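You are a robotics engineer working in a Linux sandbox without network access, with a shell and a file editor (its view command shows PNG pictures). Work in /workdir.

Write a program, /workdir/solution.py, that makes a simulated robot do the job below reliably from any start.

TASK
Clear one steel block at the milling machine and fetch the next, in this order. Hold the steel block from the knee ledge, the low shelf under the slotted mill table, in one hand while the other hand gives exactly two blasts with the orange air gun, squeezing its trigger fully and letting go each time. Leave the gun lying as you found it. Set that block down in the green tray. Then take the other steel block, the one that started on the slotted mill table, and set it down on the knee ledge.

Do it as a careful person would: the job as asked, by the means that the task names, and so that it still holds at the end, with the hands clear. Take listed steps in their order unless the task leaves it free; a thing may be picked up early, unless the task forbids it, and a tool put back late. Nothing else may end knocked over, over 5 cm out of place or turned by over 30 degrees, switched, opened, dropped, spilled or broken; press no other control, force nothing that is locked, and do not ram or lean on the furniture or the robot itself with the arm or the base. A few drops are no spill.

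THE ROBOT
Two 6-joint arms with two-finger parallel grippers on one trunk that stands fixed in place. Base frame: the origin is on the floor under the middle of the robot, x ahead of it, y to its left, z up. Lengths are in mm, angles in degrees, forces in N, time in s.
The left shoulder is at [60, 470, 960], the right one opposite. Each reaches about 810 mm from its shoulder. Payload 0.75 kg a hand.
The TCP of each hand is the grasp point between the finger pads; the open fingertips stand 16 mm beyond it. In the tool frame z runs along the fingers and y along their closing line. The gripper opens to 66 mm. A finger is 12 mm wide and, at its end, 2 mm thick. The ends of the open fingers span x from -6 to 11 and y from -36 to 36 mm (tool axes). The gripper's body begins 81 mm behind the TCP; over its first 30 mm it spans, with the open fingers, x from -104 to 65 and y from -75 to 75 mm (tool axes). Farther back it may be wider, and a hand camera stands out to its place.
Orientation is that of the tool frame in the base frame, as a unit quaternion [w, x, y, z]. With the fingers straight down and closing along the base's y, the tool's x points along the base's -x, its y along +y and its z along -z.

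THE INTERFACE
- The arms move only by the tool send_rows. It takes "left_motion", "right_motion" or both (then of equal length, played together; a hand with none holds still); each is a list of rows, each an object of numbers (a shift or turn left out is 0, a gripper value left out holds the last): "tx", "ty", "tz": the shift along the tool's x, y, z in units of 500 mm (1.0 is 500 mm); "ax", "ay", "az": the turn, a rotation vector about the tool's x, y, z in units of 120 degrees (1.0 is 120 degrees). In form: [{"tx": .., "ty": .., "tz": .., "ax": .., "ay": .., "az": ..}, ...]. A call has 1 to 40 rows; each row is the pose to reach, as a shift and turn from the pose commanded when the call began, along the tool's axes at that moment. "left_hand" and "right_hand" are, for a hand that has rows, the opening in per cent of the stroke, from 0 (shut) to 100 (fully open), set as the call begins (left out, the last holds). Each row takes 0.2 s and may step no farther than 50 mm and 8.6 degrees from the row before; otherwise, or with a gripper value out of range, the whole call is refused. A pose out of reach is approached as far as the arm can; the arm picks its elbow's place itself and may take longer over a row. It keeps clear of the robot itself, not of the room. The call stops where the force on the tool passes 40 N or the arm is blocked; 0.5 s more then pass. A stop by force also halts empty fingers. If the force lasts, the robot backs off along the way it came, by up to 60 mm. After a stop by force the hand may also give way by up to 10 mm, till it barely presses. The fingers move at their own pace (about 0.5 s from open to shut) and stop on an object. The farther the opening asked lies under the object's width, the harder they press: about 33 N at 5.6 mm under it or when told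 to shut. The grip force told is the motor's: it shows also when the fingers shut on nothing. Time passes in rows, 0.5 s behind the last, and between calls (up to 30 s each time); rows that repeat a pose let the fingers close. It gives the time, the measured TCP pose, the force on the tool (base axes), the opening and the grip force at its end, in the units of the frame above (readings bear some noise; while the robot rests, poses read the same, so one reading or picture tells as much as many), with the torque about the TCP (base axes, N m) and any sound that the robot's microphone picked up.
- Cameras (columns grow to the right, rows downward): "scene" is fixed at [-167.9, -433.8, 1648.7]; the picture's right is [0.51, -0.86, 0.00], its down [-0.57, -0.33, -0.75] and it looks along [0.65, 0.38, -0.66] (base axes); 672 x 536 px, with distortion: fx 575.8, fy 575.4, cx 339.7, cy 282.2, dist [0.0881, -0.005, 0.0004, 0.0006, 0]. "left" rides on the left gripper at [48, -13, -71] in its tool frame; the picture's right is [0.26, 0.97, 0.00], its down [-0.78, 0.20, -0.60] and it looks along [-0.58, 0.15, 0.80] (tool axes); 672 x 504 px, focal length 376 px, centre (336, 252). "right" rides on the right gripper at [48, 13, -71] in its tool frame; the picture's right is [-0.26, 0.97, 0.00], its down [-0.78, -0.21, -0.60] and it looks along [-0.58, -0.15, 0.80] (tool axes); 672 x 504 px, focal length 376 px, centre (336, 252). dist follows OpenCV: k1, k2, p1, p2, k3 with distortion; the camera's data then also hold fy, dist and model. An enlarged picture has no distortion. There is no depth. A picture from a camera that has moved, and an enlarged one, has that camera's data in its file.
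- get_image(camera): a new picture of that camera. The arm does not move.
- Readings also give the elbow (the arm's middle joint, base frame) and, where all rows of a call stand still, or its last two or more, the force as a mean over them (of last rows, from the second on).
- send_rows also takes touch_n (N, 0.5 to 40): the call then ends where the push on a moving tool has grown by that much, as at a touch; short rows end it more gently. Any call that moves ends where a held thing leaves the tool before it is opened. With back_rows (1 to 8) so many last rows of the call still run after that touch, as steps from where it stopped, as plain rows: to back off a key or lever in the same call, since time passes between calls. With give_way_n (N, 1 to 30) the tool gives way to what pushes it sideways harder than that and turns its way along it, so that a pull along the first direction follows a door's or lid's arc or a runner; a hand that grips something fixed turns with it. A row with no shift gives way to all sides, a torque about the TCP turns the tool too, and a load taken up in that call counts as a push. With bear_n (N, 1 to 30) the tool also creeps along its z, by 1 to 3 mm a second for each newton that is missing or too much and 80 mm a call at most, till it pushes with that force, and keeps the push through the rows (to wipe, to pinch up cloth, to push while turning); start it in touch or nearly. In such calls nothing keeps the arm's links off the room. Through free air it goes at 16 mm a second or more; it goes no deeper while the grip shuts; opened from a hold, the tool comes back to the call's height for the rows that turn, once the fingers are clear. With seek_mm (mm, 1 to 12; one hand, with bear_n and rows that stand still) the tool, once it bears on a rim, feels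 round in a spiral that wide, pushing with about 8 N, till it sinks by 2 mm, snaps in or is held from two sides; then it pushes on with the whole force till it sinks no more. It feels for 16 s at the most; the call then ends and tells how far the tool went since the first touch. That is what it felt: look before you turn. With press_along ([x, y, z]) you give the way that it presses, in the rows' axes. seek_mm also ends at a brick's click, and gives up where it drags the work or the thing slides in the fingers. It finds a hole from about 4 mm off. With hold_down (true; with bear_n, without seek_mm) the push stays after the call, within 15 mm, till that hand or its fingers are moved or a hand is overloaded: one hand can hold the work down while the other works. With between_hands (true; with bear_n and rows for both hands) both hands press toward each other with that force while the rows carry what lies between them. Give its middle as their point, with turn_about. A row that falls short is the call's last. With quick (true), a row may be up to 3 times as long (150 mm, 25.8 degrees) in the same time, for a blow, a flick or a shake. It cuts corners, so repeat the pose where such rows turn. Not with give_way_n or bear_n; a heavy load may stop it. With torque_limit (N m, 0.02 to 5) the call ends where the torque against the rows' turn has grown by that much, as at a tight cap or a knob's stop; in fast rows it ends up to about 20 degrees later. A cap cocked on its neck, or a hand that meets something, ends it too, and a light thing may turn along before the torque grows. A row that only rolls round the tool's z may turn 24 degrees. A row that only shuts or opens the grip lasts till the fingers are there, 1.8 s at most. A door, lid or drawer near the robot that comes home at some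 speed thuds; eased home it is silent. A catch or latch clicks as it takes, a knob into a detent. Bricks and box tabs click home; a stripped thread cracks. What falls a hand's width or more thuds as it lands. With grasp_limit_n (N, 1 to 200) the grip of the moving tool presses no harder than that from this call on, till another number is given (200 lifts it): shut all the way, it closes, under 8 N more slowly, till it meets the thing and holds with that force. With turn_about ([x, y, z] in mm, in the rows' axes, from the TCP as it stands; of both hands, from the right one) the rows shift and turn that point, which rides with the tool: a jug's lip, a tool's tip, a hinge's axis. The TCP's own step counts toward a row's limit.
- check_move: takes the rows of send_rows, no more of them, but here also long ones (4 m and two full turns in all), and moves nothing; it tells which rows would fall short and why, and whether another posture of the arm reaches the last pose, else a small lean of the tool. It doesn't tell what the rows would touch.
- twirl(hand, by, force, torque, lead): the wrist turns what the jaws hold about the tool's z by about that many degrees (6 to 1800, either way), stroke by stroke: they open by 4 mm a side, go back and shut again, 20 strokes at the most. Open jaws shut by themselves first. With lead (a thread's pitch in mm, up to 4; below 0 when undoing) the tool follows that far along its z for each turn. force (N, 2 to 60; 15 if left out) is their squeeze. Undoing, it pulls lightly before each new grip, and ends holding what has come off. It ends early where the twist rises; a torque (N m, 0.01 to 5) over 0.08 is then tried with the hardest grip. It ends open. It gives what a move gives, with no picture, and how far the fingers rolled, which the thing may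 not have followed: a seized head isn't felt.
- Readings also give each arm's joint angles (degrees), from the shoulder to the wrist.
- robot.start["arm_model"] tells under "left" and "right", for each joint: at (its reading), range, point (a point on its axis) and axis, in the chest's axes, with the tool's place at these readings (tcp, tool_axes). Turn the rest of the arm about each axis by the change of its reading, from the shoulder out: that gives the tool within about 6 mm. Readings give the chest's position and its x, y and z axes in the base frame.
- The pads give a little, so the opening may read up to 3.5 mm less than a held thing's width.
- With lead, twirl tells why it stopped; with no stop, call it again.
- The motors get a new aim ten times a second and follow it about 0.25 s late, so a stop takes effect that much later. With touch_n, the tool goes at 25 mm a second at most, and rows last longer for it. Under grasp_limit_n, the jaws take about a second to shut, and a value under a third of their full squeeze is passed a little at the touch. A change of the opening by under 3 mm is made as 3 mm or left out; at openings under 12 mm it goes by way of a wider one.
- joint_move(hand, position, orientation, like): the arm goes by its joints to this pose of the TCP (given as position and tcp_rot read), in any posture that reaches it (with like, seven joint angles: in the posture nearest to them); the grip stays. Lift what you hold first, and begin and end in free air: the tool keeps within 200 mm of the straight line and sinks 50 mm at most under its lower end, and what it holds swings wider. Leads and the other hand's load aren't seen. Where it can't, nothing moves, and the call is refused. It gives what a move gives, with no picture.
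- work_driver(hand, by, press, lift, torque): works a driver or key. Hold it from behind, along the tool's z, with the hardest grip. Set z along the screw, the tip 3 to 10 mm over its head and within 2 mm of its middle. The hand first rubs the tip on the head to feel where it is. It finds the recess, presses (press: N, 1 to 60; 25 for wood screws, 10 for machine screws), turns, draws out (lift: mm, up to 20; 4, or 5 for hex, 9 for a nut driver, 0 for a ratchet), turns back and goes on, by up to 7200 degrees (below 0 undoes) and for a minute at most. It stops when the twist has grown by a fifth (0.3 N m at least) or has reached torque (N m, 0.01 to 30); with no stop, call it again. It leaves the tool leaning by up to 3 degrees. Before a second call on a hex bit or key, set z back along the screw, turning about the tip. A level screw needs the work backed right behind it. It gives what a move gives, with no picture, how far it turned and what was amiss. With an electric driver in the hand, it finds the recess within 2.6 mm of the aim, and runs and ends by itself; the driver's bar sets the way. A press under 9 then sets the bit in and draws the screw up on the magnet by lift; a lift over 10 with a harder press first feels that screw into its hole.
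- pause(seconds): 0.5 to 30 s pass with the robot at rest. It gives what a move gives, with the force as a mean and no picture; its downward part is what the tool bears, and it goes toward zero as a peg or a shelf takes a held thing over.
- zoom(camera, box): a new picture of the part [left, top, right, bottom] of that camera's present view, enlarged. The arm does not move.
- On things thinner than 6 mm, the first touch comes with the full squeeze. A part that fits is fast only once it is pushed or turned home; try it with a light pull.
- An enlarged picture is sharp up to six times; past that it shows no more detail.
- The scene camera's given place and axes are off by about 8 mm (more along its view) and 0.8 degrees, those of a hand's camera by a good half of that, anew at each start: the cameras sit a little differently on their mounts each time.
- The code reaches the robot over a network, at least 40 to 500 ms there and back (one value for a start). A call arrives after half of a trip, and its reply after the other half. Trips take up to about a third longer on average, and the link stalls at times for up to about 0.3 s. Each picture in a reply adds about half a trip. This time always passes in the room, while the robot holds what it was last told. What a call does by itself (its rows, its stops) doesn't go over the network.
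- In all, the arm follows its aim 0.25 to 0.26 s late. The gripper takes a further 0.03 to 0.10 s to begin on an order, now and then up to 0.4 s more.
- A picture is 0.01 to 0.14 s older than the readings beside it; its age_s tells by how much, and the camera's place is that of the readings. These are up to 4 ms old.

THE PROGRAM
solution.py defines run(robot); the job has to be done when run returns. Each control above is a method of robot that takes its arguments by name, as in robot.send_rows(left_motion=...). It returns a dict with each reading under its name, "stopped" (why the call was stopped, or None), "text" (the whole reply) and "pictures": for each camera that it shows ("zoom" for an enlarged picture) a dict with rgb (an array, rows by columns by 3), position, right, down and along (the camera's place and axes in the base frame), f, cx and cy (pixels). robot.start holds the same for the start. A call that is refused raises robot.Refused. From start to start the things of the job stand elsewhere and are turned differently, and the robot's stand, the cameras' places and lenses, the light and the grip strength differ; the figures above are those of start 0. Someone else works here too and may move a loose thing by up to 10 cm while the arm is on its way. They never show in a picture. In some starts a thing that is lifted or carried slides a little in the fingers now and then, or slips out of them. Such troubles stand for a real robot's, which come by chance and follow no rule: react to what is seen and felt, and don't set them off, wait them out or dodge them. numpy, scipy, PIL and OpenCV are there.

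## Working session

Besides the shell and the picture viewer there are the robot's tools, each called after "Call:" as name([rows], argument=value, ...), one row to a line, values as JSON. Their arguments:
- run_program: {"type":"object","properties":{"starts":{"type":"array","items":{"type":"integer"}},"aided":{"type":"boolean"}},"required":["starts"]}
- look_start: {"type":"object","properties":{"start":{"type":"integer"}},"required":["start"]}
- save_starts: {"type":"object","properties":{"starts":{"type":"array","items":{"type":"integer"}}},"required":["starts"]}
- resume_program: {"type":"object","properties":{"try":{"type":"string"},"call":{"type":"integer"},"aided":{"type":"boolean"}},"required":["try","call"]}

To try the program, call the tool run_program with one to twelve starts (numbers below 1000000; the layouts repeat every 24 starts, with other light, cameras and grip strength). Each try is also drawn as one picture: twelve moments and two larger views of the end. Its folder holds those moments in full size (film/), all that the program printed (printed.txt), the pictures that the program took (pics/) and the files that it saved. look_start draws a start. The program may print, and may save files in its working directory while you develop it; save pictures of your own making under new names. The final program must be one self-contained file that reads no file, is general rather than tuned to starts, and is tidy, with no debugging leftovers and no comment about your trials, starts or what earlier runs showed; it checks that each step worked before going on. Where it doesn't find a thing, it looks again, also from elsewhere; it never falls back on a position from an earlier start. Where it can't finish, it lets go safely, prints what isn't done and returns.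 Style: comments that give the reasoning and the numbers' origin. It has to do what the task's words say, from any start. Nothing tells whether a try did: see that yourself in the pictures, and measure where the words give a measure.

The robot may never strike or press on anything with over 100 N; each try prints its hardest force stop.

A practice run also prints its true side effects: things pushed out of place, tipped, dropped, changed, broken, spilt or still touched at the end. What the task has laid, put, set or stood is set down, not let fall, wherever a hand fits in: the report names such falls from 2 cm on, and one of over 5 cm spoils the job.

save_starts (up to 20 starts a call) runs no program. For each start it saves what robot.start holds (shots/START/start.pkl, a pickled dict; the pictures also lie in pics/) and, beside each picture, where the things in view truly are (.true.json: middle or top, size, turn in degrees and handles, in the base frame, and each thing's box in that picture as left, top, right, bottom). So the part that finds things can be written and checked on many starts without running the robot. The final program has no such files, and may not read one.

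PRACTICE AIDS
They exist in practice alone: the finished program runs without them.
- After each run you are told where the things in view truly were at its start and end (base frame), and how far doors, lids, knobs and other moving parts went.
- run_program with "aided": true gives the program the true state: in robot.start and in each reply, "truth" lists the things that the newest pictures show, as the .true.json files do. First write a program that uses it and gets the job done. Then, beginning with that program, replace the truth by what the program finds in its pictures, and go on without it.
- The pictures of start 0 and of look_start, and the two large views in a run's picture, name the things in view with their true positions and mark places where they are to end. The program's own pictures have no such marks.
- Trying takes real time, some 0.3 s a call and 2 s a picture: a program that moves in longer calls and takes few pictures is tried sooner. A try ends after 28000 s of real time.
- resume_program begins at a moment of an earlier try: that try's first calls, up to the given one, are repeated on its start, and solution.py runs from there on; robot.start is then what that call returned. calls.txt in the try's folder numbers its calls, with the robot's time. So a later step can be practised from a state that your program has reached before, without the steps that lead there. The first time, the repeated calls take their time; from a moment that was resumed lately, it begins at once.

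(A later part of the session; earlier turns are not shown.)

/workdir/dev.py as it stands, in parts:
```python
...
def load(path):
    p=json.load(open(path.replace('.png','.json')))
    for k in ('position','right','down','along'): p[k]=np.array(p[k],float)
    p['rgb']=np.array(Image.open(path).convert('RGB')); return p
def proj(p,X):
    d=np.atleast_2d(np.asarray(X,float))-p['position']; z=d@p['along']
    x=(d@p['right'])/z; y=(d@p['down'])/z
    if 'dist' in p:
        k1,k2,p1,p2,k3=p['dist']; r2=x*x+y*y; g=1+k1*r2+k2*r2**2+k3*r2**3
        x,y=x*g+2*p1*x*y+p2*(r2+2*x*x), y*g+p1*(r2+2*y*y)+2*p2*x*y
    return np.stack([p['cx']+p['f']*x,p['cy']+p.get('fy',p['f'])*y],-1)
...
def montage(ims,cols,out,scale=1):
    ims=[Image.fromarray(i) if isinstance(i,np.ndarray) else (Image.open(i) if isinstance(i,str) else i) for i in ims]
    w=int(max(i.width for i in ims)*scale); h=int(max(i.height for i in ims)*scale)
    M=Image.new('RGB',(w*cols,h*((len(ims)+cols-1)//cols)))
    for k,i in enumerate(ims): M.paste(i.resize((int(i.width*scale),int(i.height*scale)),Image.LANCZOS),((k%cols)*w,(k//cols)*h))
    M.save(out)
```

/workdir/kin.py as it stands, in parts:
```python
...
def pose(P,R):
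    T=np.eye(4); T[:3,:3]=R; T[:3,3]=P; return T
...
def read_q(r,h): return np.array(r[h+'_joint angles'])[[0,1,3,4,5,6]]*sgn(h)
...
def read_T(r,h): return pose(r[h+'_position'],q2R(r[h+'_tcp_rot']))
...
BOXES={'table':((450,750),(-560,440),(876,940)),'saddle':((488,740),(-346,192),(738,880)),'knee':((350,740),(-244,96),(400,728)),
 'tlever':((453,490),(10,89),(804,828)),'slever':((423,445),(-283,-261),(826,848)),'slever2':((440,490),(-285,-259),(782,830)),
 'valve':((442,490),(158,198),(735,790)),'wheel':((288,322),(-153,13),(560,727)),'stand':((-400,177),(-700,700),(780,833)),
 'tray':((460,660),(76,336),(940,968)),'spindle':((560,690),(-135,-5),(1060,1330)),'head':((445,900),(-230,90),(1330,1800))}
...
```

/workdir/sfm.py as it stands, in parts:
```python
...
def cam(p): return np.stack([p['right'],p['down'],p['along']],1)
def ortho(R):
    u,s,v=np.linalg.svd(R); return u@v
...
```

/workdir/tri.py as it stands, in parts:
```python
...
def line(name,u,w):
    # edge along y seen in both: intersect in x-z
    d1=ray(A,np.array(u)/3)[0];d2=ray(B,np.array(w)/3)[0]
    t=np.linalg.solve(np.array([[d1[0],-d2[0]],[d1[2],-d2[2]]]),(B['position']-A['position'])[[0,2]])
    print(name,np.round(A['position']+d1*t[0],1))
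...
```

```bash
cd /workdir; python3 - <<'EOF'
from kin import *
from dev import *
from sfm import ortho,cam
import pickle
log,pics=pickle.load(open('runs/006_start15/log.pkl','rb'))
for i,(h,q,r) in enumerate(log):
    if i//21 in (0,1,3):
        if i%21==0: print(h,q.round())
        print(i%21,(read_q(r,h)-q).round(1),end=' | ' if i%3<2 else '\n')
print([(r[h+'_gripper_width'],r[h+'_finger_force']) for h,r,g in pics])
ims=[]
MO={'left':[.5,-.2,-.2,3.1,-2.4,.9],'right':[-.1,-.1,0,0,-1.4,0]}
for h,r,g in [pics[i] for i in (0,2,4,6,8,10)]:
    p=g['pictures'][h]; mo=np.array(MO[h]); C=np.linalg.inv(read_T(r,h))@pose(p['position'],ortho(cam(p)))@pose(mo[3:],Rot.from_rotvec(np.radians(mo[:3])).as_matrix())
    q=dict(p,position=C[:3,3],right=C[:3,0],down=C[:3,1],along=C[:3,2]); w=r[h+'_gripper_width']/2
    im=(255*(p['rgb']/255)**0.5).astype(np.uint8).copy()
    for s in(-1,1):
        X=np.array([[x,s*(w+y),z] for x,y,z in [(-6,0,16),(6,0,16),(6,3,16),(-6,3,16),(-28,0,-45),(26,0,-45),(26,18,-45),(-28,18,-45)]])
        u=proj(q,X).round().astype(int)
        for a,b in ((0,1),(1,2),(2,3),(3,0),(0,4),(1,5),(2,6),(3,7)): cv2.line(im,tuple(map(int,u[a])),tuple(map(int,u[b])),(255,0,0),1)
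        u=proj(q,[[0,s*w,0]])[0]; cv2.circle(im,(int(u[0]),int(u[1])),3,(0,255,0))
    ims.append(im)
montage(ims,3,'my/a.png')
EOF
```

```text
left [-53. -13. 100.   7.  71.  66.]
0 [ 0.3  2.   0.5 -0.1  0.4  0.3] | 1 [0.1 1.9 0.6 0.2 0.4 0.1] | 2 [-0.   1.9  0.5  0.1  0.5 -0.1]
3 [-0.3  1.3  0.   0.1 -0.1 -0.3] | 4 [-0.2  0.7  0.1 -0.1 -0.2 -0.3] | 5 [ 0.   0.2  0.  -0.2 -0.3 -0. ]
6 [-0.   0.   0.  -0.2 -0.3 -0.1] | 7 [-0.2  0.1 -0.1  0.2 -0.3 -0.2] | 8 [-0.   0.2  0.  -0.2 -0.4  0. ]
9 [ 0.  -0.1  0.1 -0.2 -0.4  0.1] | 10 [-0.1 -0.1  0.  -0.2 -0.3  0. ] | 11 [-0.3  0.1 -0.3 -0.2  0.  -0.1]
12 [-0.   0.7  0.3  0.   0.2  0.1] | 13 [-0.1  1.2  0.7  0.2  0.2  0.1] | 14 [-0.1  1.6  0.8  0.2  0.2  0. ]
15 [0.  2.  0.5 0.1 0.2 0.3] | 16 [0.2 2.  0.5 0.  0.5 0.4] | 17 [ 0.1  2.1  0.4 -0.   0.3  0.5]
18 [0.1 1.9 0.6 0.  0.3 0.5] | 19 [0.2 1.9 0.5 0.1 0.4 0.6] | 20 [-0.1 -0.1 -0.4 -0.   0.  -0.1]
left [-67.  16. 103.  35.  51.  92.]
0 [ 0.2  1.3  0.7  0.3 -0.   0.1] | 1 [ 0.3  2.3  0.7 -0.   0.1  0.2] | 2 [ 0.3  2.5  0.8  0.2  0.  -0. ]
3 [ 0.   2.   0.3  0.2 -0.3 -0.4] | 4 [-0.1  1.4 -0.2 -0.2 -0.1 -0.2] | 5 [-0.1  0.9  0.  -0.2 -0.3 -0.4]
6 [-0.   0.5 -0.1 -0.2 -0.3 -0.3] | 7 [-0.2  0.1 -0.1 -0.  -0.2 -0.3] | 8 [-0.   0.2 -0.1 -0.3 -0.2  0.1]
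9 [-0.1  0.   0.2 -0.1 -0.4 -0.1] | 10 [-0.   0.1 -0.1 -0.4 -0.6  0.1] | 11 [-0.3  0.1  0.2  0.1 -0.4 -0.3]
12 [ 0.1  0.6  0.6 -0.2 -0.1  0.2] | 13 [ 0.3  1.1  0.9 -0.  -0.2  0.2] | 14 [ 0.3  1.6  0.5 -0.3 -0.1  0.5]
15 [ 0.   2.1  0.8  0.1 -0.  -0.2] | 16 [-0.   2.4  0.7  0.2  0.1 -0.4] | 17 [ 0.2  2.4  0.7 -0.1  0.2  0.2]
18 [ 0.1  2.4  0.7  0.1  0.2 -0. ] | 19 [ 0.1  2.6  0.6  0.3  0.3 -0.3] | 20 [-0.3  0.5 -0.4 -0.5 -0.1 -0.2]
right [ 58.  31.  91. -22.  71. -36.]
0 [0.1 1.3 0.4 0.3 0.4 0.2] | 1 [ 0.2  2.3  0.6  0.4  0.4 -0. ] | 2 [0.3 2.6 0.7 0.1 0.2 0.1]
3 [-0.1  2.   0.1  0.1 -0.  -0.1] | 4 [-0.1  1.5 -0.1  0.1 -0.2 -0.3] | 5 [-0.2  1.  -0.3  0.1 -0.2 -0.3]
6 [-0.   0.5 -0.3  0.  -0.3  0.1] | 7 [ 0.   0.5 -0.3 -0.1 -0.1 -0. ] | 8 [-0.   0.2 -0.1 -0.1 -0.2  0. ]
9 [ 0.   0.3 -0.3 -0.1 -0.1 -0.2] | 10 [-0.2  0.3 -0.2 -0.1 -0.3 -0.2] | 11 [ 0.   0.3 -0.3 -0.3 -0.2 -0. ]
12 [0.2 0.9 0.3 0.  0.  0. ] | 13 [0.1 1.4 0.3 0.1 0.3 0.1] | 14 [ 0.1  1.9  0.2  0.1  0.5 -0.1]
15 [ 0.1  2.4  0.5  0.2  0.4 -0.2] | 16 [0.1 2.8 0.2 0.4 0.5 0. ] | 17 [ 0.1  2.6  0.5  0.3 -0.  -0. ]
18 [ 0.1  2.6  0.4  0.3  0.2 -0.3] | 19 [0.2 2.7 0.5 0.2 0.4 0.2] | 20 [-0.2  0.7 -0.1 -0.  -0.4 -0.3]
[(66.0, 0.1), (53.0, 0.1), (40.0, 0.1), (20.0, 0.1), (0.0, 20.2), (65.8, 0.0), (66.0, 0.1), (53.0, 0.0), (40.0, 0.1), (20.0, 0.1), (0.0, 20.3), (65.8, 0.1)]
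```

View /workdir/my/a.png

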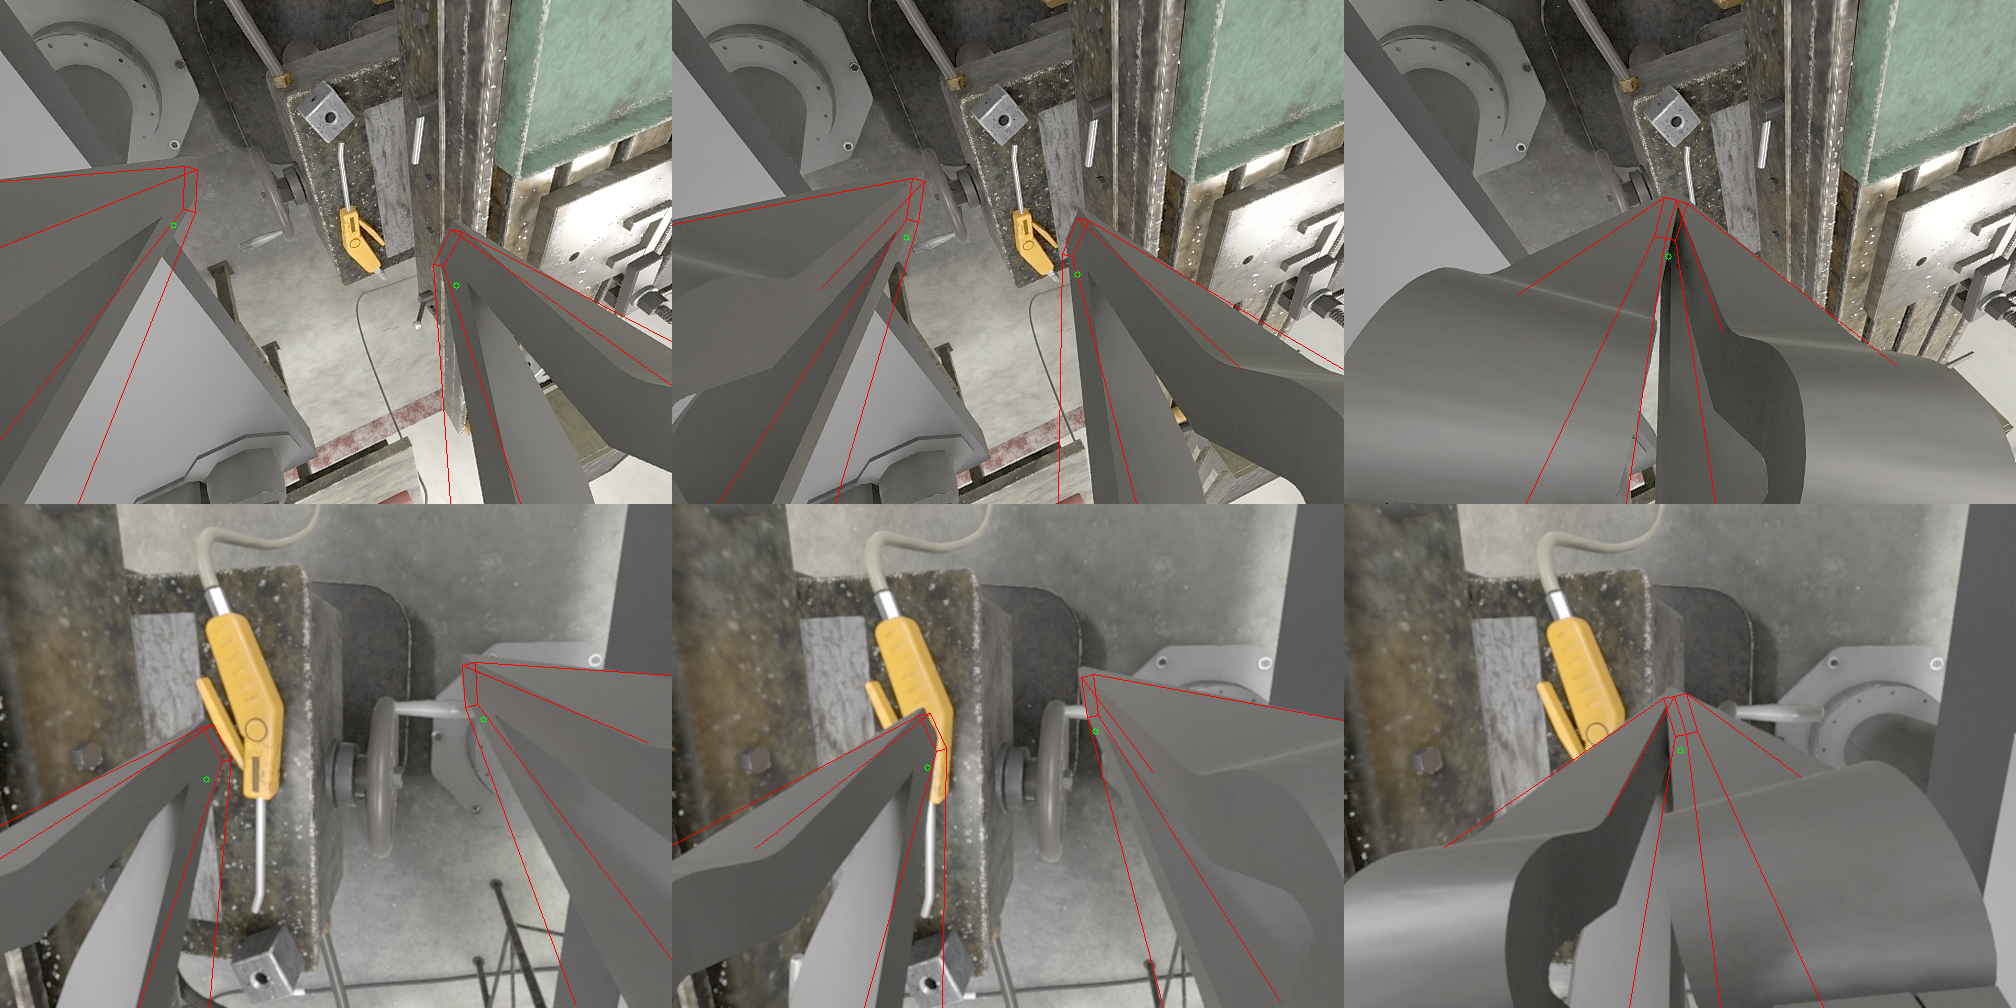

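```bash
cd /workdir; cat > cloud.py <<'EOF'
from kin import *
from dev import *
import pickle
m=pickle.load(open('my/map2.pkl','rb')); X=m['X'][m['good']]
def view(a,b,ra,rb,s,sel):
    im=Image.new('RGB',(int((ra[1]-ra[0])*s),int((rb[1]-rb[0])*s))); d=ImageDraw.Draw(im)
    f=lambda u,v:((u-ra[0])*s,(rb[1]-v)*s)
    for u in range(ra[0],ra[1],50): d.line([f(u,rb[0]),f(u,rb[1])],fill=(45,45,45)); d.text(f(u,rb[1]),str(u),fill='yellow')
    for v in range(rb[0],rb[1],50): d.line([f(ra[0],v),f(ra[1],v)],fill=(45,45,45)); d.text(f(ra[0],v),str(v),fill='yellow')
    for B in BOXES.values(): d.rectangle([f(B[a][0],B[b][1]),f(B[a][1],B[b][0])],outline='red')
    for p in X[sel]: u,v=f(p[a],p[b]); d.ellipse([u-1,v-1,u+1,v+1],fill='white')
    return im
A=view(0,2,(250,850),(650,1600),1.2,(X[:,1]>-600)&(X[:,1]<500))
B=view(1,2,(-650,500),(650,1600),1.2,(X[:,0]>300)&(X[:,0]<740))
M=Image.new('RGB',(A.width+B.width,A.height)); M.paste(A,(0,0)); M.paste(B,(A.width,0)); M.save('my/a.png')
k=(X[:,0]<470)&(X[:,0]>430)&(X[:,2]>850)&(X[:,2]<950)&(abs(X[:,1])<450)
for z in range(860,950,8):
    s=k&(X[:,2]>=z)&(X[:,2]<z+8)
    if s.sum(): print(z,s.sum(),np.percentile(X[s,0],[10,50]).round(1))
k=(X[:,0]<500)&(X[:,0]>475)&(X[:,2]>745)&(X[:,2]<860)&(abs(X[:,1]+70)<250); print('saddle',np.percentile(X[k,0],[10,50,90]))
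EOF
python3 cloud.py
```

```text
868 2 [454.8 457.3]
876 1 [452.7 452.7]
884 85 [446.7 448.1]
892 49 [446.1 449.4]
900 37 [446.7 449.8]
908 166 [448.8 450.1]
916 80 [448.6 449.9]
924 53 [447.6 449.1]
932 286 [449.  452.7]
940 178 [451.7 455.7]
948 5 [450.  459.6]
saddle [481.85167417 484.68465947 486.26149674]
```

View /workdir/my/a.png

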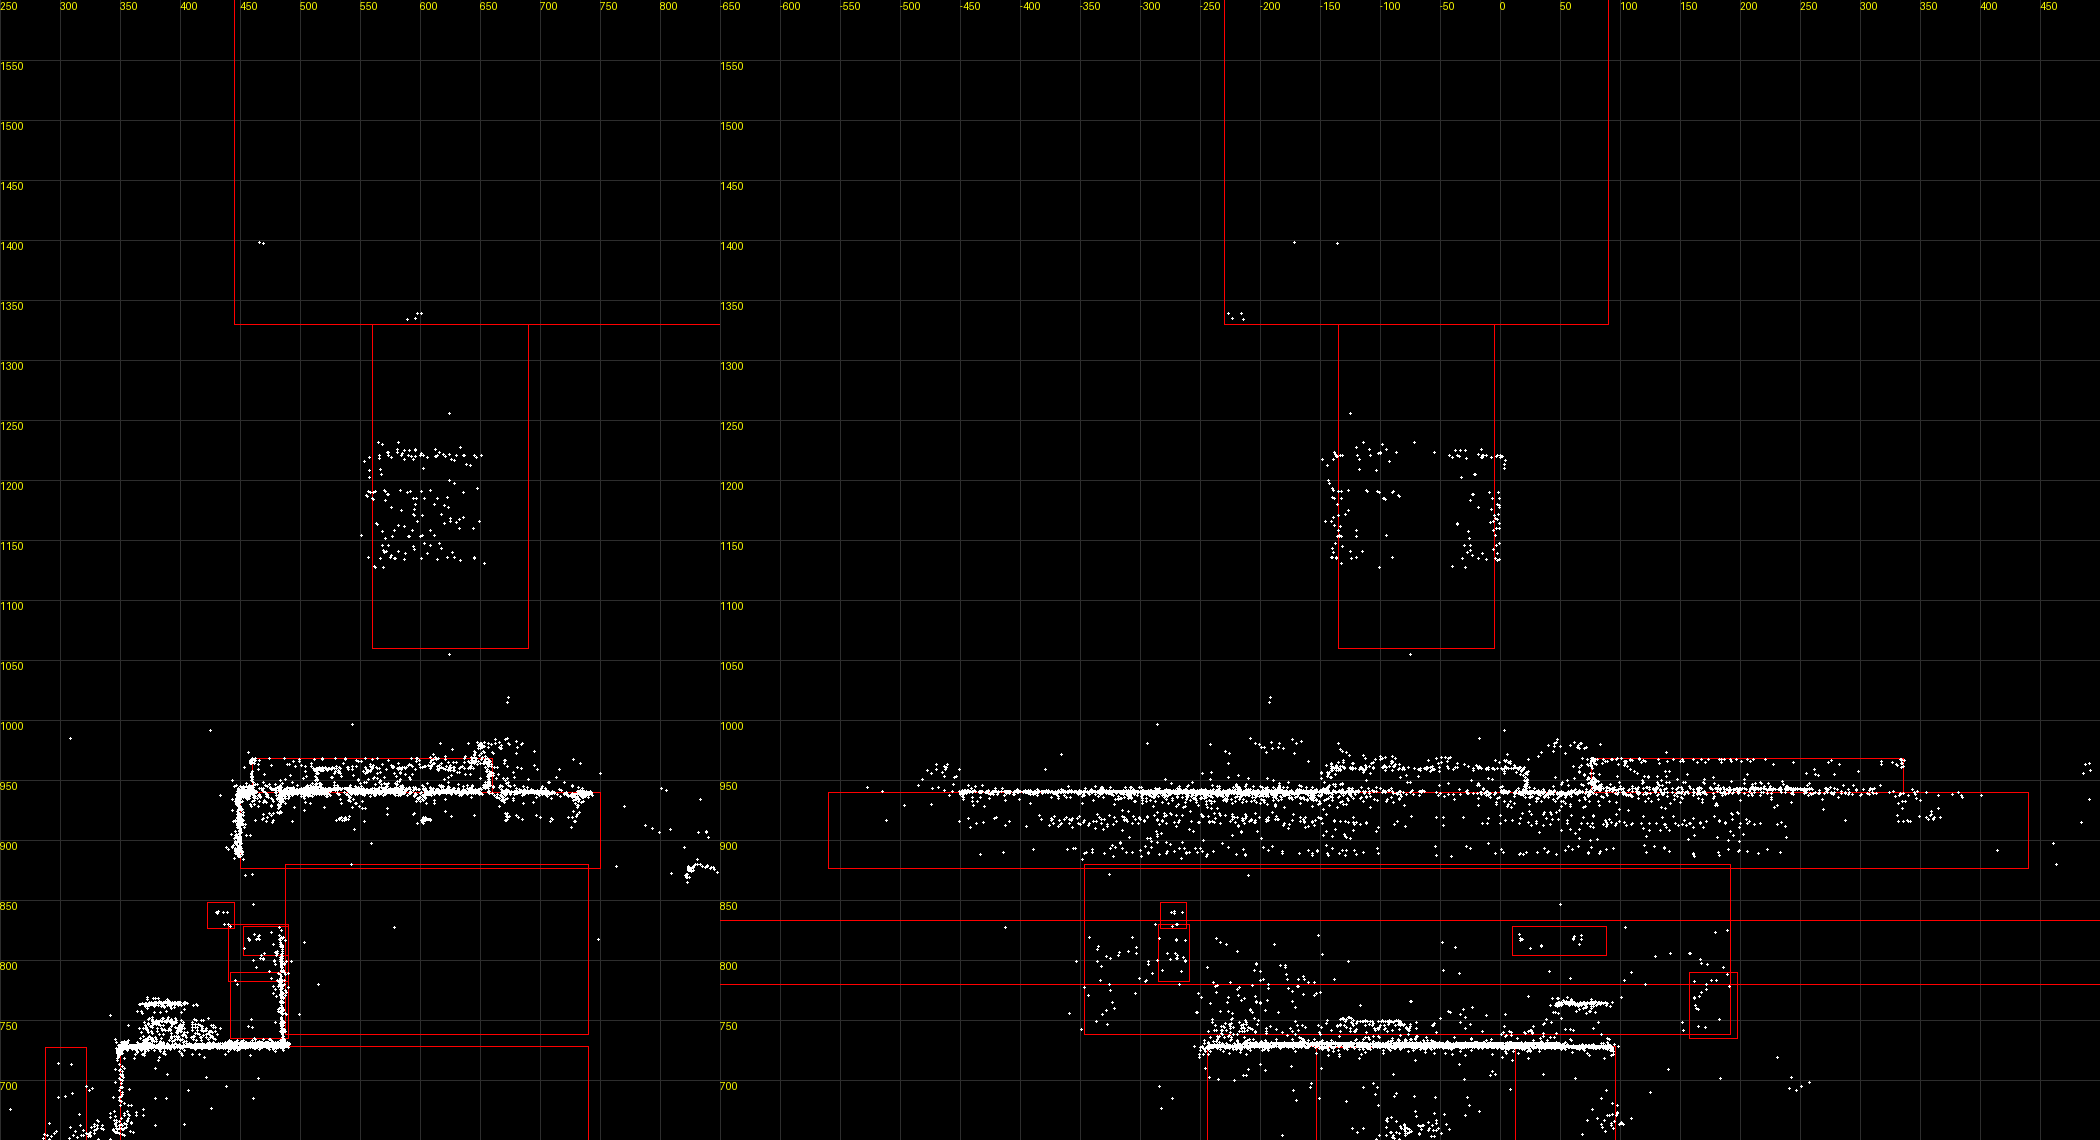

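```bash
cd /workdir && ls && cat kin.py && cat cal0.py
```

```text
anchor.py
ba.py
cal0.py
cloud.py
dev.py
errfit.py
exp1.py
exp2.py
kin.py
my
pics
runs
sfm.py
shots
solution.py
start0
tri.py
import numpy as np
from scipy.spatial.transform import Rotation as Rot
def rot(seq,*a): return Rot.from_euler(seq,a if len(a)>1 else a[0],degrees=True).as_matrix()
def pose(P,R):
    T=np.eye(4); T[:3,:3]=R; T[:3,3]=P; return T
def q2R(q): return Rot.from_quat([q[1],q[2],q[3],q[0]]).as_matrix()
def R2q(R):
    q=Rot.from_matrix(R).as_quat(); return [float(q[3]),float(q[0]),float(q[1]),float(q[2])]
def ori(az,tilt,roll=0,side=0):
    return rot('z',az)@rot('x',side)@rot('y',180-tilt)@rot('z',roll)
SH={'left':np.array([60,470,960.]),'right':np.array([60,-470,960.])}
LO=np.array([-175,-104,2,-175,-105,-175.]); HI=np.array([175,70,178,175,126,175.])
def sgn(h): 
    s=-1 if h=='left' else 1
    return np.array([s,1,1,s,1,s])
def read_q(r,h): return np.array(r[h+'_joint angles'])[[0,1,3,4,5,6]]*sgn(h)
def like(q,h):
    q=q*sgn(h); return [float(v) for v in (q[0],q[1],0,q[2],q[3],q[4],q[5])]
def read_T(r,h): return pose(r[h+'_position'],q2R(r[h+'_tcp_rot']))
def chain(h,q):
    R1=rot('ZY',q[0],q[1]); E=SH[h]+R1@[60,0,300]
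    R2=R1@rot('y',q[2]); W=E+300*R2[:,2]
    R3=R2@rot('z',q[3]); R4=R3@rot('y',q[4]); R=R4@rot('z',q[5])
    return pose(E,R2),pose(W,R3),pose(W,R4),pose(W+200*R[:,2],R)
def fk(h,q): return chain(h,q)[3]
def ik(h,T):
    W=T[:3,3]-200*T[:3,2]-SH[h]; r=np.hypot(W[0],W[1]); d=np.linalg.norm(W); L=np.hypot(60,300)
    if d>L+300-0.5: return []
    a=np.degrees(np.arccos((L*L+d*d-300**2)/(2*L*d))); b=np.degrees(np.arccos((L*L+300**2-d*d)/(2*L*300)))
    off=np.degrees(np.arctan2(60,300))
    q1=np.degrees(np.arctan2(W[1],W[0])); q2=np.degrees(np.arctan2(r,W[2]))-a-off; q3=180-b+off
    M=rot('ZY',q1,q2+q3).T@T[:3,:3]
    q5=np.degrees(np.arccos(np.clip(M[2,2],-1,1))); q4=np.degrees(np.arctan2(M[1,2],M[0,2])); q6=np.degrees(np.arctan2(M[2,1],-M[2,0]))
    w=lambda x:(x+180)%360-180
    out=[np.array([q1,q2,q3,q4,q5,q6]),np.array([q1,q2,q3,w(q4+180),-q5,w(q6+180)])]
    return [q for q in out if (q>=LO).all() and (q<=HI).all()]
def grid(x,y,z,step=8):
    ax=[np.linspace(a,b,max(2,int(np.ceil((b-a)/step))+1)) for a,b in (x,y,z)]
    G=np.stack(np.meshgrid(*ax,indexing='ij'),-1)
    m=np.zeros(G.shape[:3],bool); m[[0,-1]]=1; m[:,[0,-1]]=1; m[:,:,[0,-1]]=1
    return G[m]
def hand_parts(h):
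    cy=-13 if h=='left' else 13
    return {'rail':np.vstack([grid((-19,19),(-75,75),(-97,-81)),grid((-28,28),(-45,45),(-97,-88)),grid((-36,36),(-18,18),(-97,-88))]),
     'box':grid((-21,21),(-21,21),(-23,0))@rot('y',25).T+[-82.5,0,-104.6],
     'mount':grid((-65,18),(-20,20),(-135,-97)),
     'cam':grid((42,65),(cy-12,cy+12),(-88,-64)),
     'fing':np.vstack([grid((-28,22),(s*45-9,s*45+9),(-81,-45)) for s in (-1,1)]+[grid((-15,15),(s*40-7,s*40+7),(-45,-20)) for s in (-1,1)])}
WRIST=grid((-45,20),(-26,26),(-18,68))
FORE1=grid((-20,20),(-36,36),(-100,18))
FORE2=grid((-16,16),(-20,20),(0,200),20)
BOXES={'table':((450,750),(-560,440),(876,940)),'saddle':((488,740),(-346,192),(738,880)),'knee':((350,740),(-244,96),(400,728)),
 'tlever':((453,490),(10,89),(804,828)),'slever':((423,445),(-283,-261),(826,848)),'slever2':((440,490),(-285,-259),(782,830)),
 'valve':((442,490),(158,198),(735,790)),'wheel':((288,322),(-153,13),(560,727)),'stand':((-400,177),(-700,700),(780,833)),
 'tray':((460,660),(76,336),(940,968)),'spindle':((560,690),(-135,-5),(1060,1330)),'head':((445,900),(-230,90),(1330,1800))}
def sdist(X,b):
    b=np.array(b,float); c=b.mean(1); e=(b[:,1]-b[:,0])/2; d=np.abs(X-c)-e
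    return np.linalg.norm(np.maximum(d,0),axis=1)+np.minimum(d.max(1),0)
def parts(h,q):
    E,W3,W4,T=chain(h,q); tf=lambda T,X:X@T[:3,:3].T+T[:3,3]
    P={k:tf(T,v) for k,v in hand_parts(h).items()}; P['wrist']=tf(W4,WRIST); P['fore1']=tf(W3,FORE1); P['fore2']=tf(E,FORE2); return P
def clearance(h,q,off=(0,0,0),n=3):
    out=[]
    for k,X in parts(h,q).items():
        for b,B in BOXES.items(): out.append((round(float(sdist(X-(0 if b=='stand' else np.array(off)),B).min())),k,b))
    return sorted(out)[:n]
from kin import *
from dev import *
from sfm import ortho,cam
import pickle,itertools,time
sift=cv2.SIFT_create(nfeatures=1200,contrastThreshold=0.015)
def feats(p):
    g=cv2.cvtColor(p['rgb'],cv2.COLOR_RGB2GRAY); g=(255*(g/255.)**0.6).astype(np.uint8)
    k,d=sift.detectAndCompute(g,None)
    uv=np.array([x.pt for x in k])+0.25
    return np.c_[(uv-[p['cx'],p['cy']])/p['f'],np.ones(len(uv))],np.sqrt(d/d.sum(1,keepdims=True)).astype(np.float32)
def match(d1,d2,r=0.8):
    D=2-2*d1@d2.T; j=D.argmin(1); i=np.arange(len(j)); b=D[i,j].copy(); back=D.argmin(0); D[i,j]=9
    ok=(b<r*r*D.min(1))&(back[j]==i)
    return i[ok],j[ok]
SIG=np.array([.6,.6,.6,1.5,1.5,2.2,.25,.25,.25,3,3,3])
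def true_cam(v,th):
    return fk(v['h'],v['q']+th[:6])@v['rel']@pose(th[9:12],Rot.from_rotvec(np.radians(th[6:9])).as_matrix())
def calibrate(V,N=60,noise=(0.05,0.4),verbose=False):
    I=[];J=[];A=[];B=[]
    for (i,a),(j,b) in itertools.combinations(enumerate(V),2):
        key=(a['id'],b['id'])
        if key not in CACHE: CACHE[key]=match(a['d'],b['d'])
        u,w=CACHE[key]
        if len(u)<20: continue
        k=np.linspace(0,len(u)-1,min(N,len(u))).astype(int)
        I+=[i]*len(k);J+=[j]*len(k);A.append(a['n'][u[k]]);B.append(b['n'][w[k]])
    I=np.array(I);J=np.array(J);A=np.vstack(A);B=np.vstack(B)
    n=len(V); x=np.zeros(24+6*n); sig=np.r_[SIG,SIG,np.tile([noise[0]]*3+[noise[1]]*3,n)]
    def cams(x):
        C=[]
        for i,v in enumerate(V):
            e=x[24+6*i:30+6*i]; th=x[:12] if v['h']=='left' else x[12:24]
            C.append(true_cam(v,th)@pose(e[3:],Rot.from_rotvec(np.radians(e[:3])).as_matrix()))
        return np.array(C)
    def epi(C):
        a=np.einsum('nij,nj->ni',C[I,:3,:3],A); b=np.einsum('nij,nj->ni',C[J,:3,:3],B); t=C[J,:3,3]-C[I,:3,3]
        ta=np.cross(t,a); tb=np.cross(t,b)
        return 375*(ta*b).sum(1)/np.sqrt((ta**2).sum(1)+(tb**2).sum(1))
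    for sc in (20,10,5,3,2,1,1,.6,.6,.6):
        C=cams(x); r=epi(C); Jm=np.stack([(epi(cams(x+1e-3*sig*e))-r)/1e-3 for e in np.eye(len(x))],1)
        w=1/(1+(r/sc)**2)**2/max(sc,1)**2
        x=x-sig*np.linalg.solve(Jm.T@(Jm*w[:,None])+np.eye(len(x)),Jm.T@(w*r)+x/sig)
    if verbose: print(len(r),(abs(r)<1).mean(),x[:24].round(1))
    return {'left':x[:12],'right':x[12:24]}
CACHE={}
def views(run):
    off,log=pickle.load(open(f'runs/{run}/log.pkl','rb')); V=[]
    for k,l in enumerate(log):
        h=l['h'];p=l['g']['pictures'][h]; q=read_q(l['r'],h); n,d=feats(p)
        V.append(dict(id=(run,k),h=h,q=q,rel=np.linalg.inv(fk(h,q))@pose(p['position'],ortho(cam(p))),n=n,d=d,p=p))
    return V
if __name__=='__main__':
    m=pickle.load(open('my/map2.pkl','rb'))
    for run in ('005_start0','005_start15'):
        V=views(run)
        for sub in (range(33),[1,2,3,4,11,12,15,16,17,22,23,29],[1,2,3,4,6,11,12,15,16,17,19,22,23,24,29]):
            t=time.time(); th=calibrate([V[i] for i in sub],verbose=True); 
            for k in (6,13,19,26,32):
                v=V[k]; C=true_cam(v,th[v['h']]); i=m['tags'].index(v['id'])
                print('   ',k,(C[:3,3]-m['C'][i]).round(1),np.degrees(Rot.from_matrix(C[:3,:3]@m['R'][i].T).as_rotvec()).round(2),end='')
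            print(time.time()-t)
```

```bash
cd /workdir && cat dev.py && cat exp1.py && cat exp2.py && cat sfm.py
```

```text
import json, numpy as np, cv2
from PIL import Image, ImageDraw
from scipy.spatial.transform import Rotation as Rot
from scipy.optimize import least_squares
def load(path):
    p=json.load(open(path.replace('.png','.json')))
    for k in ('position','right','down','along'): p[k]=np.array(p[k],float)
    p['rgb']=np.array(Image.open(path).convert('RGB')); return p
def proj(p,X):
    d=np.atleast_2d(np.asarray(X,float))-p['position']; z=d@p['along']
    x=(d@p['right'])/z; y=(d@p['down'])/z
    if 'dist' in p:
        k1,k2,p1,p2,k3=p['dist']; r2=x*x+y*y; g=1+k1*r2+k2*r2**2+k3*r2**3
        x,y=x*g+2*p1*x*y+p2*(r2+2*x*x), y*g+p1*(r2+2*y*y)+2*p2*x*y
    return np.stack([p['cx']+p['f']*x,p['cy']+p.get('fy',p['f'])*y],-1)
def ray(p,uv):
    uv=np.atleast_2d(np.asarray(uv,float))
    if 'dist' in p:
        K=np.array([[p['f'],0,p['cx']],[0,p.get('fy',p['f']),p['cy']],[0,0,1]])
        xy=cv2.undistortPoints(uv.reshape(-1,1,2),K,np.array(p['dist'],float)).reshape(-1,2)
    else: xy=(uv-[p['cx'],p['cy']])/p['f']
    return xy[:,:1]*p['right']+xy[:,1:]*p['down']+p['along']
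def plane(p,uv,ax,val):
    d=ray(p,uv); t=(val-p['position'][ax])/d[:,ax]; return p['position']+d*t[:,None]
def moved(p,v):
    q=dict(p); R=Rot.from_rotvec(v[:3]).as_matrix()
    for k in ('right','down','along'): q[k]=R@p[k]
    q['position']=p['position']+v[3:6]; return q
def gridview(p,out,s=2,step=50,box=None):
    im=Image.fromarray(p['rgb']); 
    box=box or (0,0,im.width,im.height)
    im=im.crop(box); im=im.resize((im.width*s,im.height*s),Image.LANCZOS)
    a=np.array(im).astype(float); a=255*(a/255)**0.65; im=Image.fromarray(a.astype(np.uint8))
    d=ImageDraw.Draw(im)
    for x in range(0,672,step):
        for y in range(0,538,step):
            X,Y=(x-box[0])*s,(y-box[1])*s
            d.line([X-3,Y,X+3,Y],fill='cyan'); d.line([X,Y-3,X,Y+3],fill='cyan')
        d.text(((x-box[0])*s+2,2),str(x),fill='yellow')
    for y in range(0,538,step): d.text((2,(y-box[1])*s+2),str(y),fill='yellow')
    if out: im.save(out)
    return im
def montage(ims,cols,out,scale=1):
    ims=[Image.fromarray(i) if isinstance(i,np.ndarray) else (Image.open(i) if isinstance(i,str) else i) for i in ims]
    w=int(max(i.width for i in ims)*scale); h=int(max(i.height for i in ims)*scale)
    M=Image.new('RGB',(w*cols,h*((len(ims)+cols-1)//cols)))
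    for k,i in enumerate(ims): M.paste(i.resize((int(i.width*scale),int(i.height*scale)),Image.LANCZOS),((k%cols)*w,(k//cols)*h))
    M.save(out)
import pickle
def qpath(h,q0,q1):
    n=1
    while True:
        Ts=[fk(h,q0+(q1-q0)*k/n) for k in range(n+1)]
        if all(np.linalg.norm(a[:3,3]-b[:3,3])<35 and Rot.from_matrix(a[:3,:3].T@b[:3,:3]).magnitude()<np.radians(7.5) for a,b in zip(Ts,Ts[1:])) and np.abs(q1-q0).max()/n<10: return [q0+(q1-q0)*k/n for k in range(1,n+1)]
        n+=1
def near(h,T,q): return min(ik(h,T),key=lambda s:np.abs(s-q).sum())
G=ori(105,-25,0,-4)
PL={'left':[((300,400,1130),ori(0,0)),((280,200,1080),ori(-30,0)),((280,150,1080),ori(-30,20,90)),((280,150,1050),ori(-20,20,180)),((300,70,920),ori(0,30,180)),((330,70,850),ori(0,35,180)),((365,70,815),ori(0,38,180)),((365,40,815),ori(30,38,180)),((350,100,810),ori(-30,35,180)),((370,110,810),ori(-40,25,180)),((300,150,920),ori(-30,20,180)),((300,200,1080),ori(-30,20,180)),((480,220,1080),ori(-10,30,180)),((530,210,1030),ori(-10,35,180)),((300,400,1130),ori(0,20,180))],
 'right':[((300,-300,1130),ori(0,0)),((280,-200,1080),ori(60,0)),((290,-156,920),G),((330,-156,840),G),((350,-156,800),G),((350,-100,800),G),((290,-156,920),G),((290,-200,1080),ori(60,10,90)),((280,-100,1050),ori(30,20,180)),((300,30,920),ori(20,30,180)),((360,50,830),ori(10,38,180)),((360,60,830),ori(0,38,180)),((280,-100,950),ori(20,30,180)),((300,-300,1120),ori(0,20,180)),((480,-330,1120),ori(0,20,180)),((520,-350,1060),ori(0,30,180)),((520,-310,1060),ori(-30,30,180)),((600,-330,1060),ori(10,40,180))]}
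def plan(h,q,off):
    out=[]
    for P,R in PL[h]:
        T=pose(np.array(P,float)+(off if 300<P[0] or P[2]<1000 else 0),R); s=near(h,T,q); out.append((T,s,qpath(h,q,s))); q=s
    return out
def run(robot):
    s=robot.start; log=[]
    L=[t for t in s['truth'] if t['name']=='mill knee ledge'][0]; off=np.array(L['top'])-[400,-75,728]
    cmd={};qq={}
    for h in PL:
        T=pose(PL[h][0][0],PL[h][0][1]); qq[h]=near(h,T,read_q(s,h))
        robot.joint_move(hand=h,position=list(T[:3,3]),orientation=R2q(T[:3,:3]),like=like(qq[h],h)); cmd[h]=T
    for h in PL:
        for T,q,path in plan(h,qq[h],off):
            while path:
                part,path=path[:38],path[38:]; rows=[]
                for p in part+[part[-1]]:
                    D=np.linalg.inv(cmd[h])@fk(h,p); v=np.degrees(Rot.from_matrix(D[:3,:3]).as_rotvec())/120; t=D[:3,3]/500
                    rows.append(dict(zip(('tx','ty','tz','ax','ay','az'),map(float,(*t,*v)))))
                r=robot.send_rows(**{h+'_motion':rows}); cmd[h]=fk(h,part[-1])
                if r['stopped']: print(h,T[:3,3],r['stopped']); pickle.dump((off,log),open('log.pkl','wb')); return
            g=robot.get_image(camera=h)
            log.append(dict(h=h,T=T,q=q,r={k:v for k,v in r.items() if k!='pictures'},keys=list(r.get('pictures',{})),g=g))
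    pickle.dump((off,log),open('log.pkl','wb'))
import pickle
def rows_for(cmd,Ts):
    rows=[]
    for T in Ts:
        D=np.linalg.inv(cmd)@T; v=np.degrees(Rot.from_matrix(D[:3,:3]).as_rotvec())/120; t=D[:3,3]/500
        rows.append(dict(zip(('tx','ty','tz','ax','ay','az'),map(float,(*t,*v)))))
    return rows
def run(robot):
    log=[]; pics=[]
    for h,P,R in (('left',(300,200,1080),ori(-30,20,90)),('left',(320,100,900),ori(0,30,180)),('left',(300,400,1130),ori(0,0)),('right',(290,-156,920),ori(105,-25,0,-4)),('right',(330,-156,830),ori(105,-25,0,-4))):
        T=pose(P,R); q=ik(h,T)[0]
        robot.joint_move(hand=h,position=list(T[:3,3]),orientation=R2q(T[:3,:3]),like=like(q,h)); cmd=T
        if P[1]==400: continue
        seq=[-1,-2,-2.5,-2,-1.5,-1,-.5,0,.5,1,1.5,2,1.5,1,.5,0,-.5,-1,-1.5,-2,0]
        for d in seq:
            qq=q+d*np.array([.5,1,1,.5,.5,.5]); T=fk(h,qq)
            r=robot.send_rows(**{h+'_motion':rows_for(cmd,[T])}); cmd=T
            log.append((h,qq,{k:v for k,v in r.items() if k!='pictures'}))
        if P[2] in (1080,920):
            for o in (100,80,60,30,0,100):
                r=robot.send_rows(**{h+'_motion':[{}]*4,h+'_hand':o}); pics.append((h,r,robot.get_image(camera=h)))
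    pickle.dump((log,pics),open('log.pkl','wb'))
from dev import *
import pickle,glob,itertools,sys
sift=cv2.SIFT_create(nfeatures=2500,contrastThreshold=0.015)
def feats(p):
    g=cv2.cvtColor(p['rgb'],cv2.COLOR_RGB2GRAY); g=(255*(g/255.)**0.6).astype(np.uint8)
    k,d=sift.detectAndCompute(g,None)
    uv=np.array([x.pt for x in k])+0.25  # pixel centres at +0.5, SIFT's bias -0.25
    d=np.sqrt(d/d.sum(1,keepdims=True)).astype(np.float32)
    return uv,d
def cam(p): return np.stack([p['right'],p['down'],p['along']],1)
def ortho(R):
    u,s,v=np.linalg.svd(R); return u@v
def nrm(p,uv): return (ray(p,uv)-0)@np.linalg.inv(cam(p)).T[:,:2]
bf=cv2.BFMatcher()
def match(d1,d2,r=0.8):
    D=2-2*d1@d2.T; j=D.argmin(1); b=D[np.arange(len(j)),j].copy(); back=D.argmin(0); D[np.arange(len(j)),j]=9
    ok=(b<r*r*D.min(1))&(back[j]==np.arange(len(j)))
    return np.nonzero(ok)[0],j[ok]
if __name__=='__main__':
    P=[]
    for run in ('005_start0','005_start15'):
        off,log=pickle.load(open(f'runs/{run}/log.pkl','rb'))
        for i,l in enumerate(log):
            p=dict(l['g']['pictures'][l['h']]); p['tag']=(run,i); p['kind']='hand'; P.append(p)
    for s,o in ((7,100),(12,0),(22,0)):
        for f in sorted(glob.glob(f'runs/003_start{s}/pics/*zoom.png')):
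            p=load(f); p['position']+=[0,o,0]; p['tag']=(s,f[-12:]); p['kind']='scene'; P.append(p)
    for s in (0,2,4,5,6,9,10,11,12,13,15,16,17,18,19,20,21,22,23):
        for c in ('left','right','scene'):
            p=load(f'shots/{s}/pics/000_{c}.png'); p['tag']=(s,c); p['kind']='scene' if c=='scene' else 'hand'; P.append(p)
    for p in P:
        p['uv'],p['d']=feats(p); p['n']=nrm(p,p['uv'])
    M={}
    for i,j in itertools.combinations(range(len(P)),2):
        a,b=P[i],P[j]
        if a['along']@b['along']<0.5: continue
        u,v=match(a['d'],b['d'])
        if len(u)<15: continue
        if a['kind']=='hand' and b['kind']=='hand':
            k=np.linalg.norm(a['uv'][u]-b['uv'][v],axis=1)>0.0; u,v=u[k],v[k]
        if len(u)<15: continue
        E,m=cv2.findEssentialMat(a['n'][u],b['n'][v],np.eye(3),cv2.RANSAC,0.999,1.2/400)
        if m is None or m.sum()<15: continue
        m=m.ravel()>0; M[i,j]=(u[m],v[m])
    print(len(P),len(M))
    for p in P: p.pop('rgb')
    pickle.dump((P,M),open('my/matches.pkl','wb'))
```

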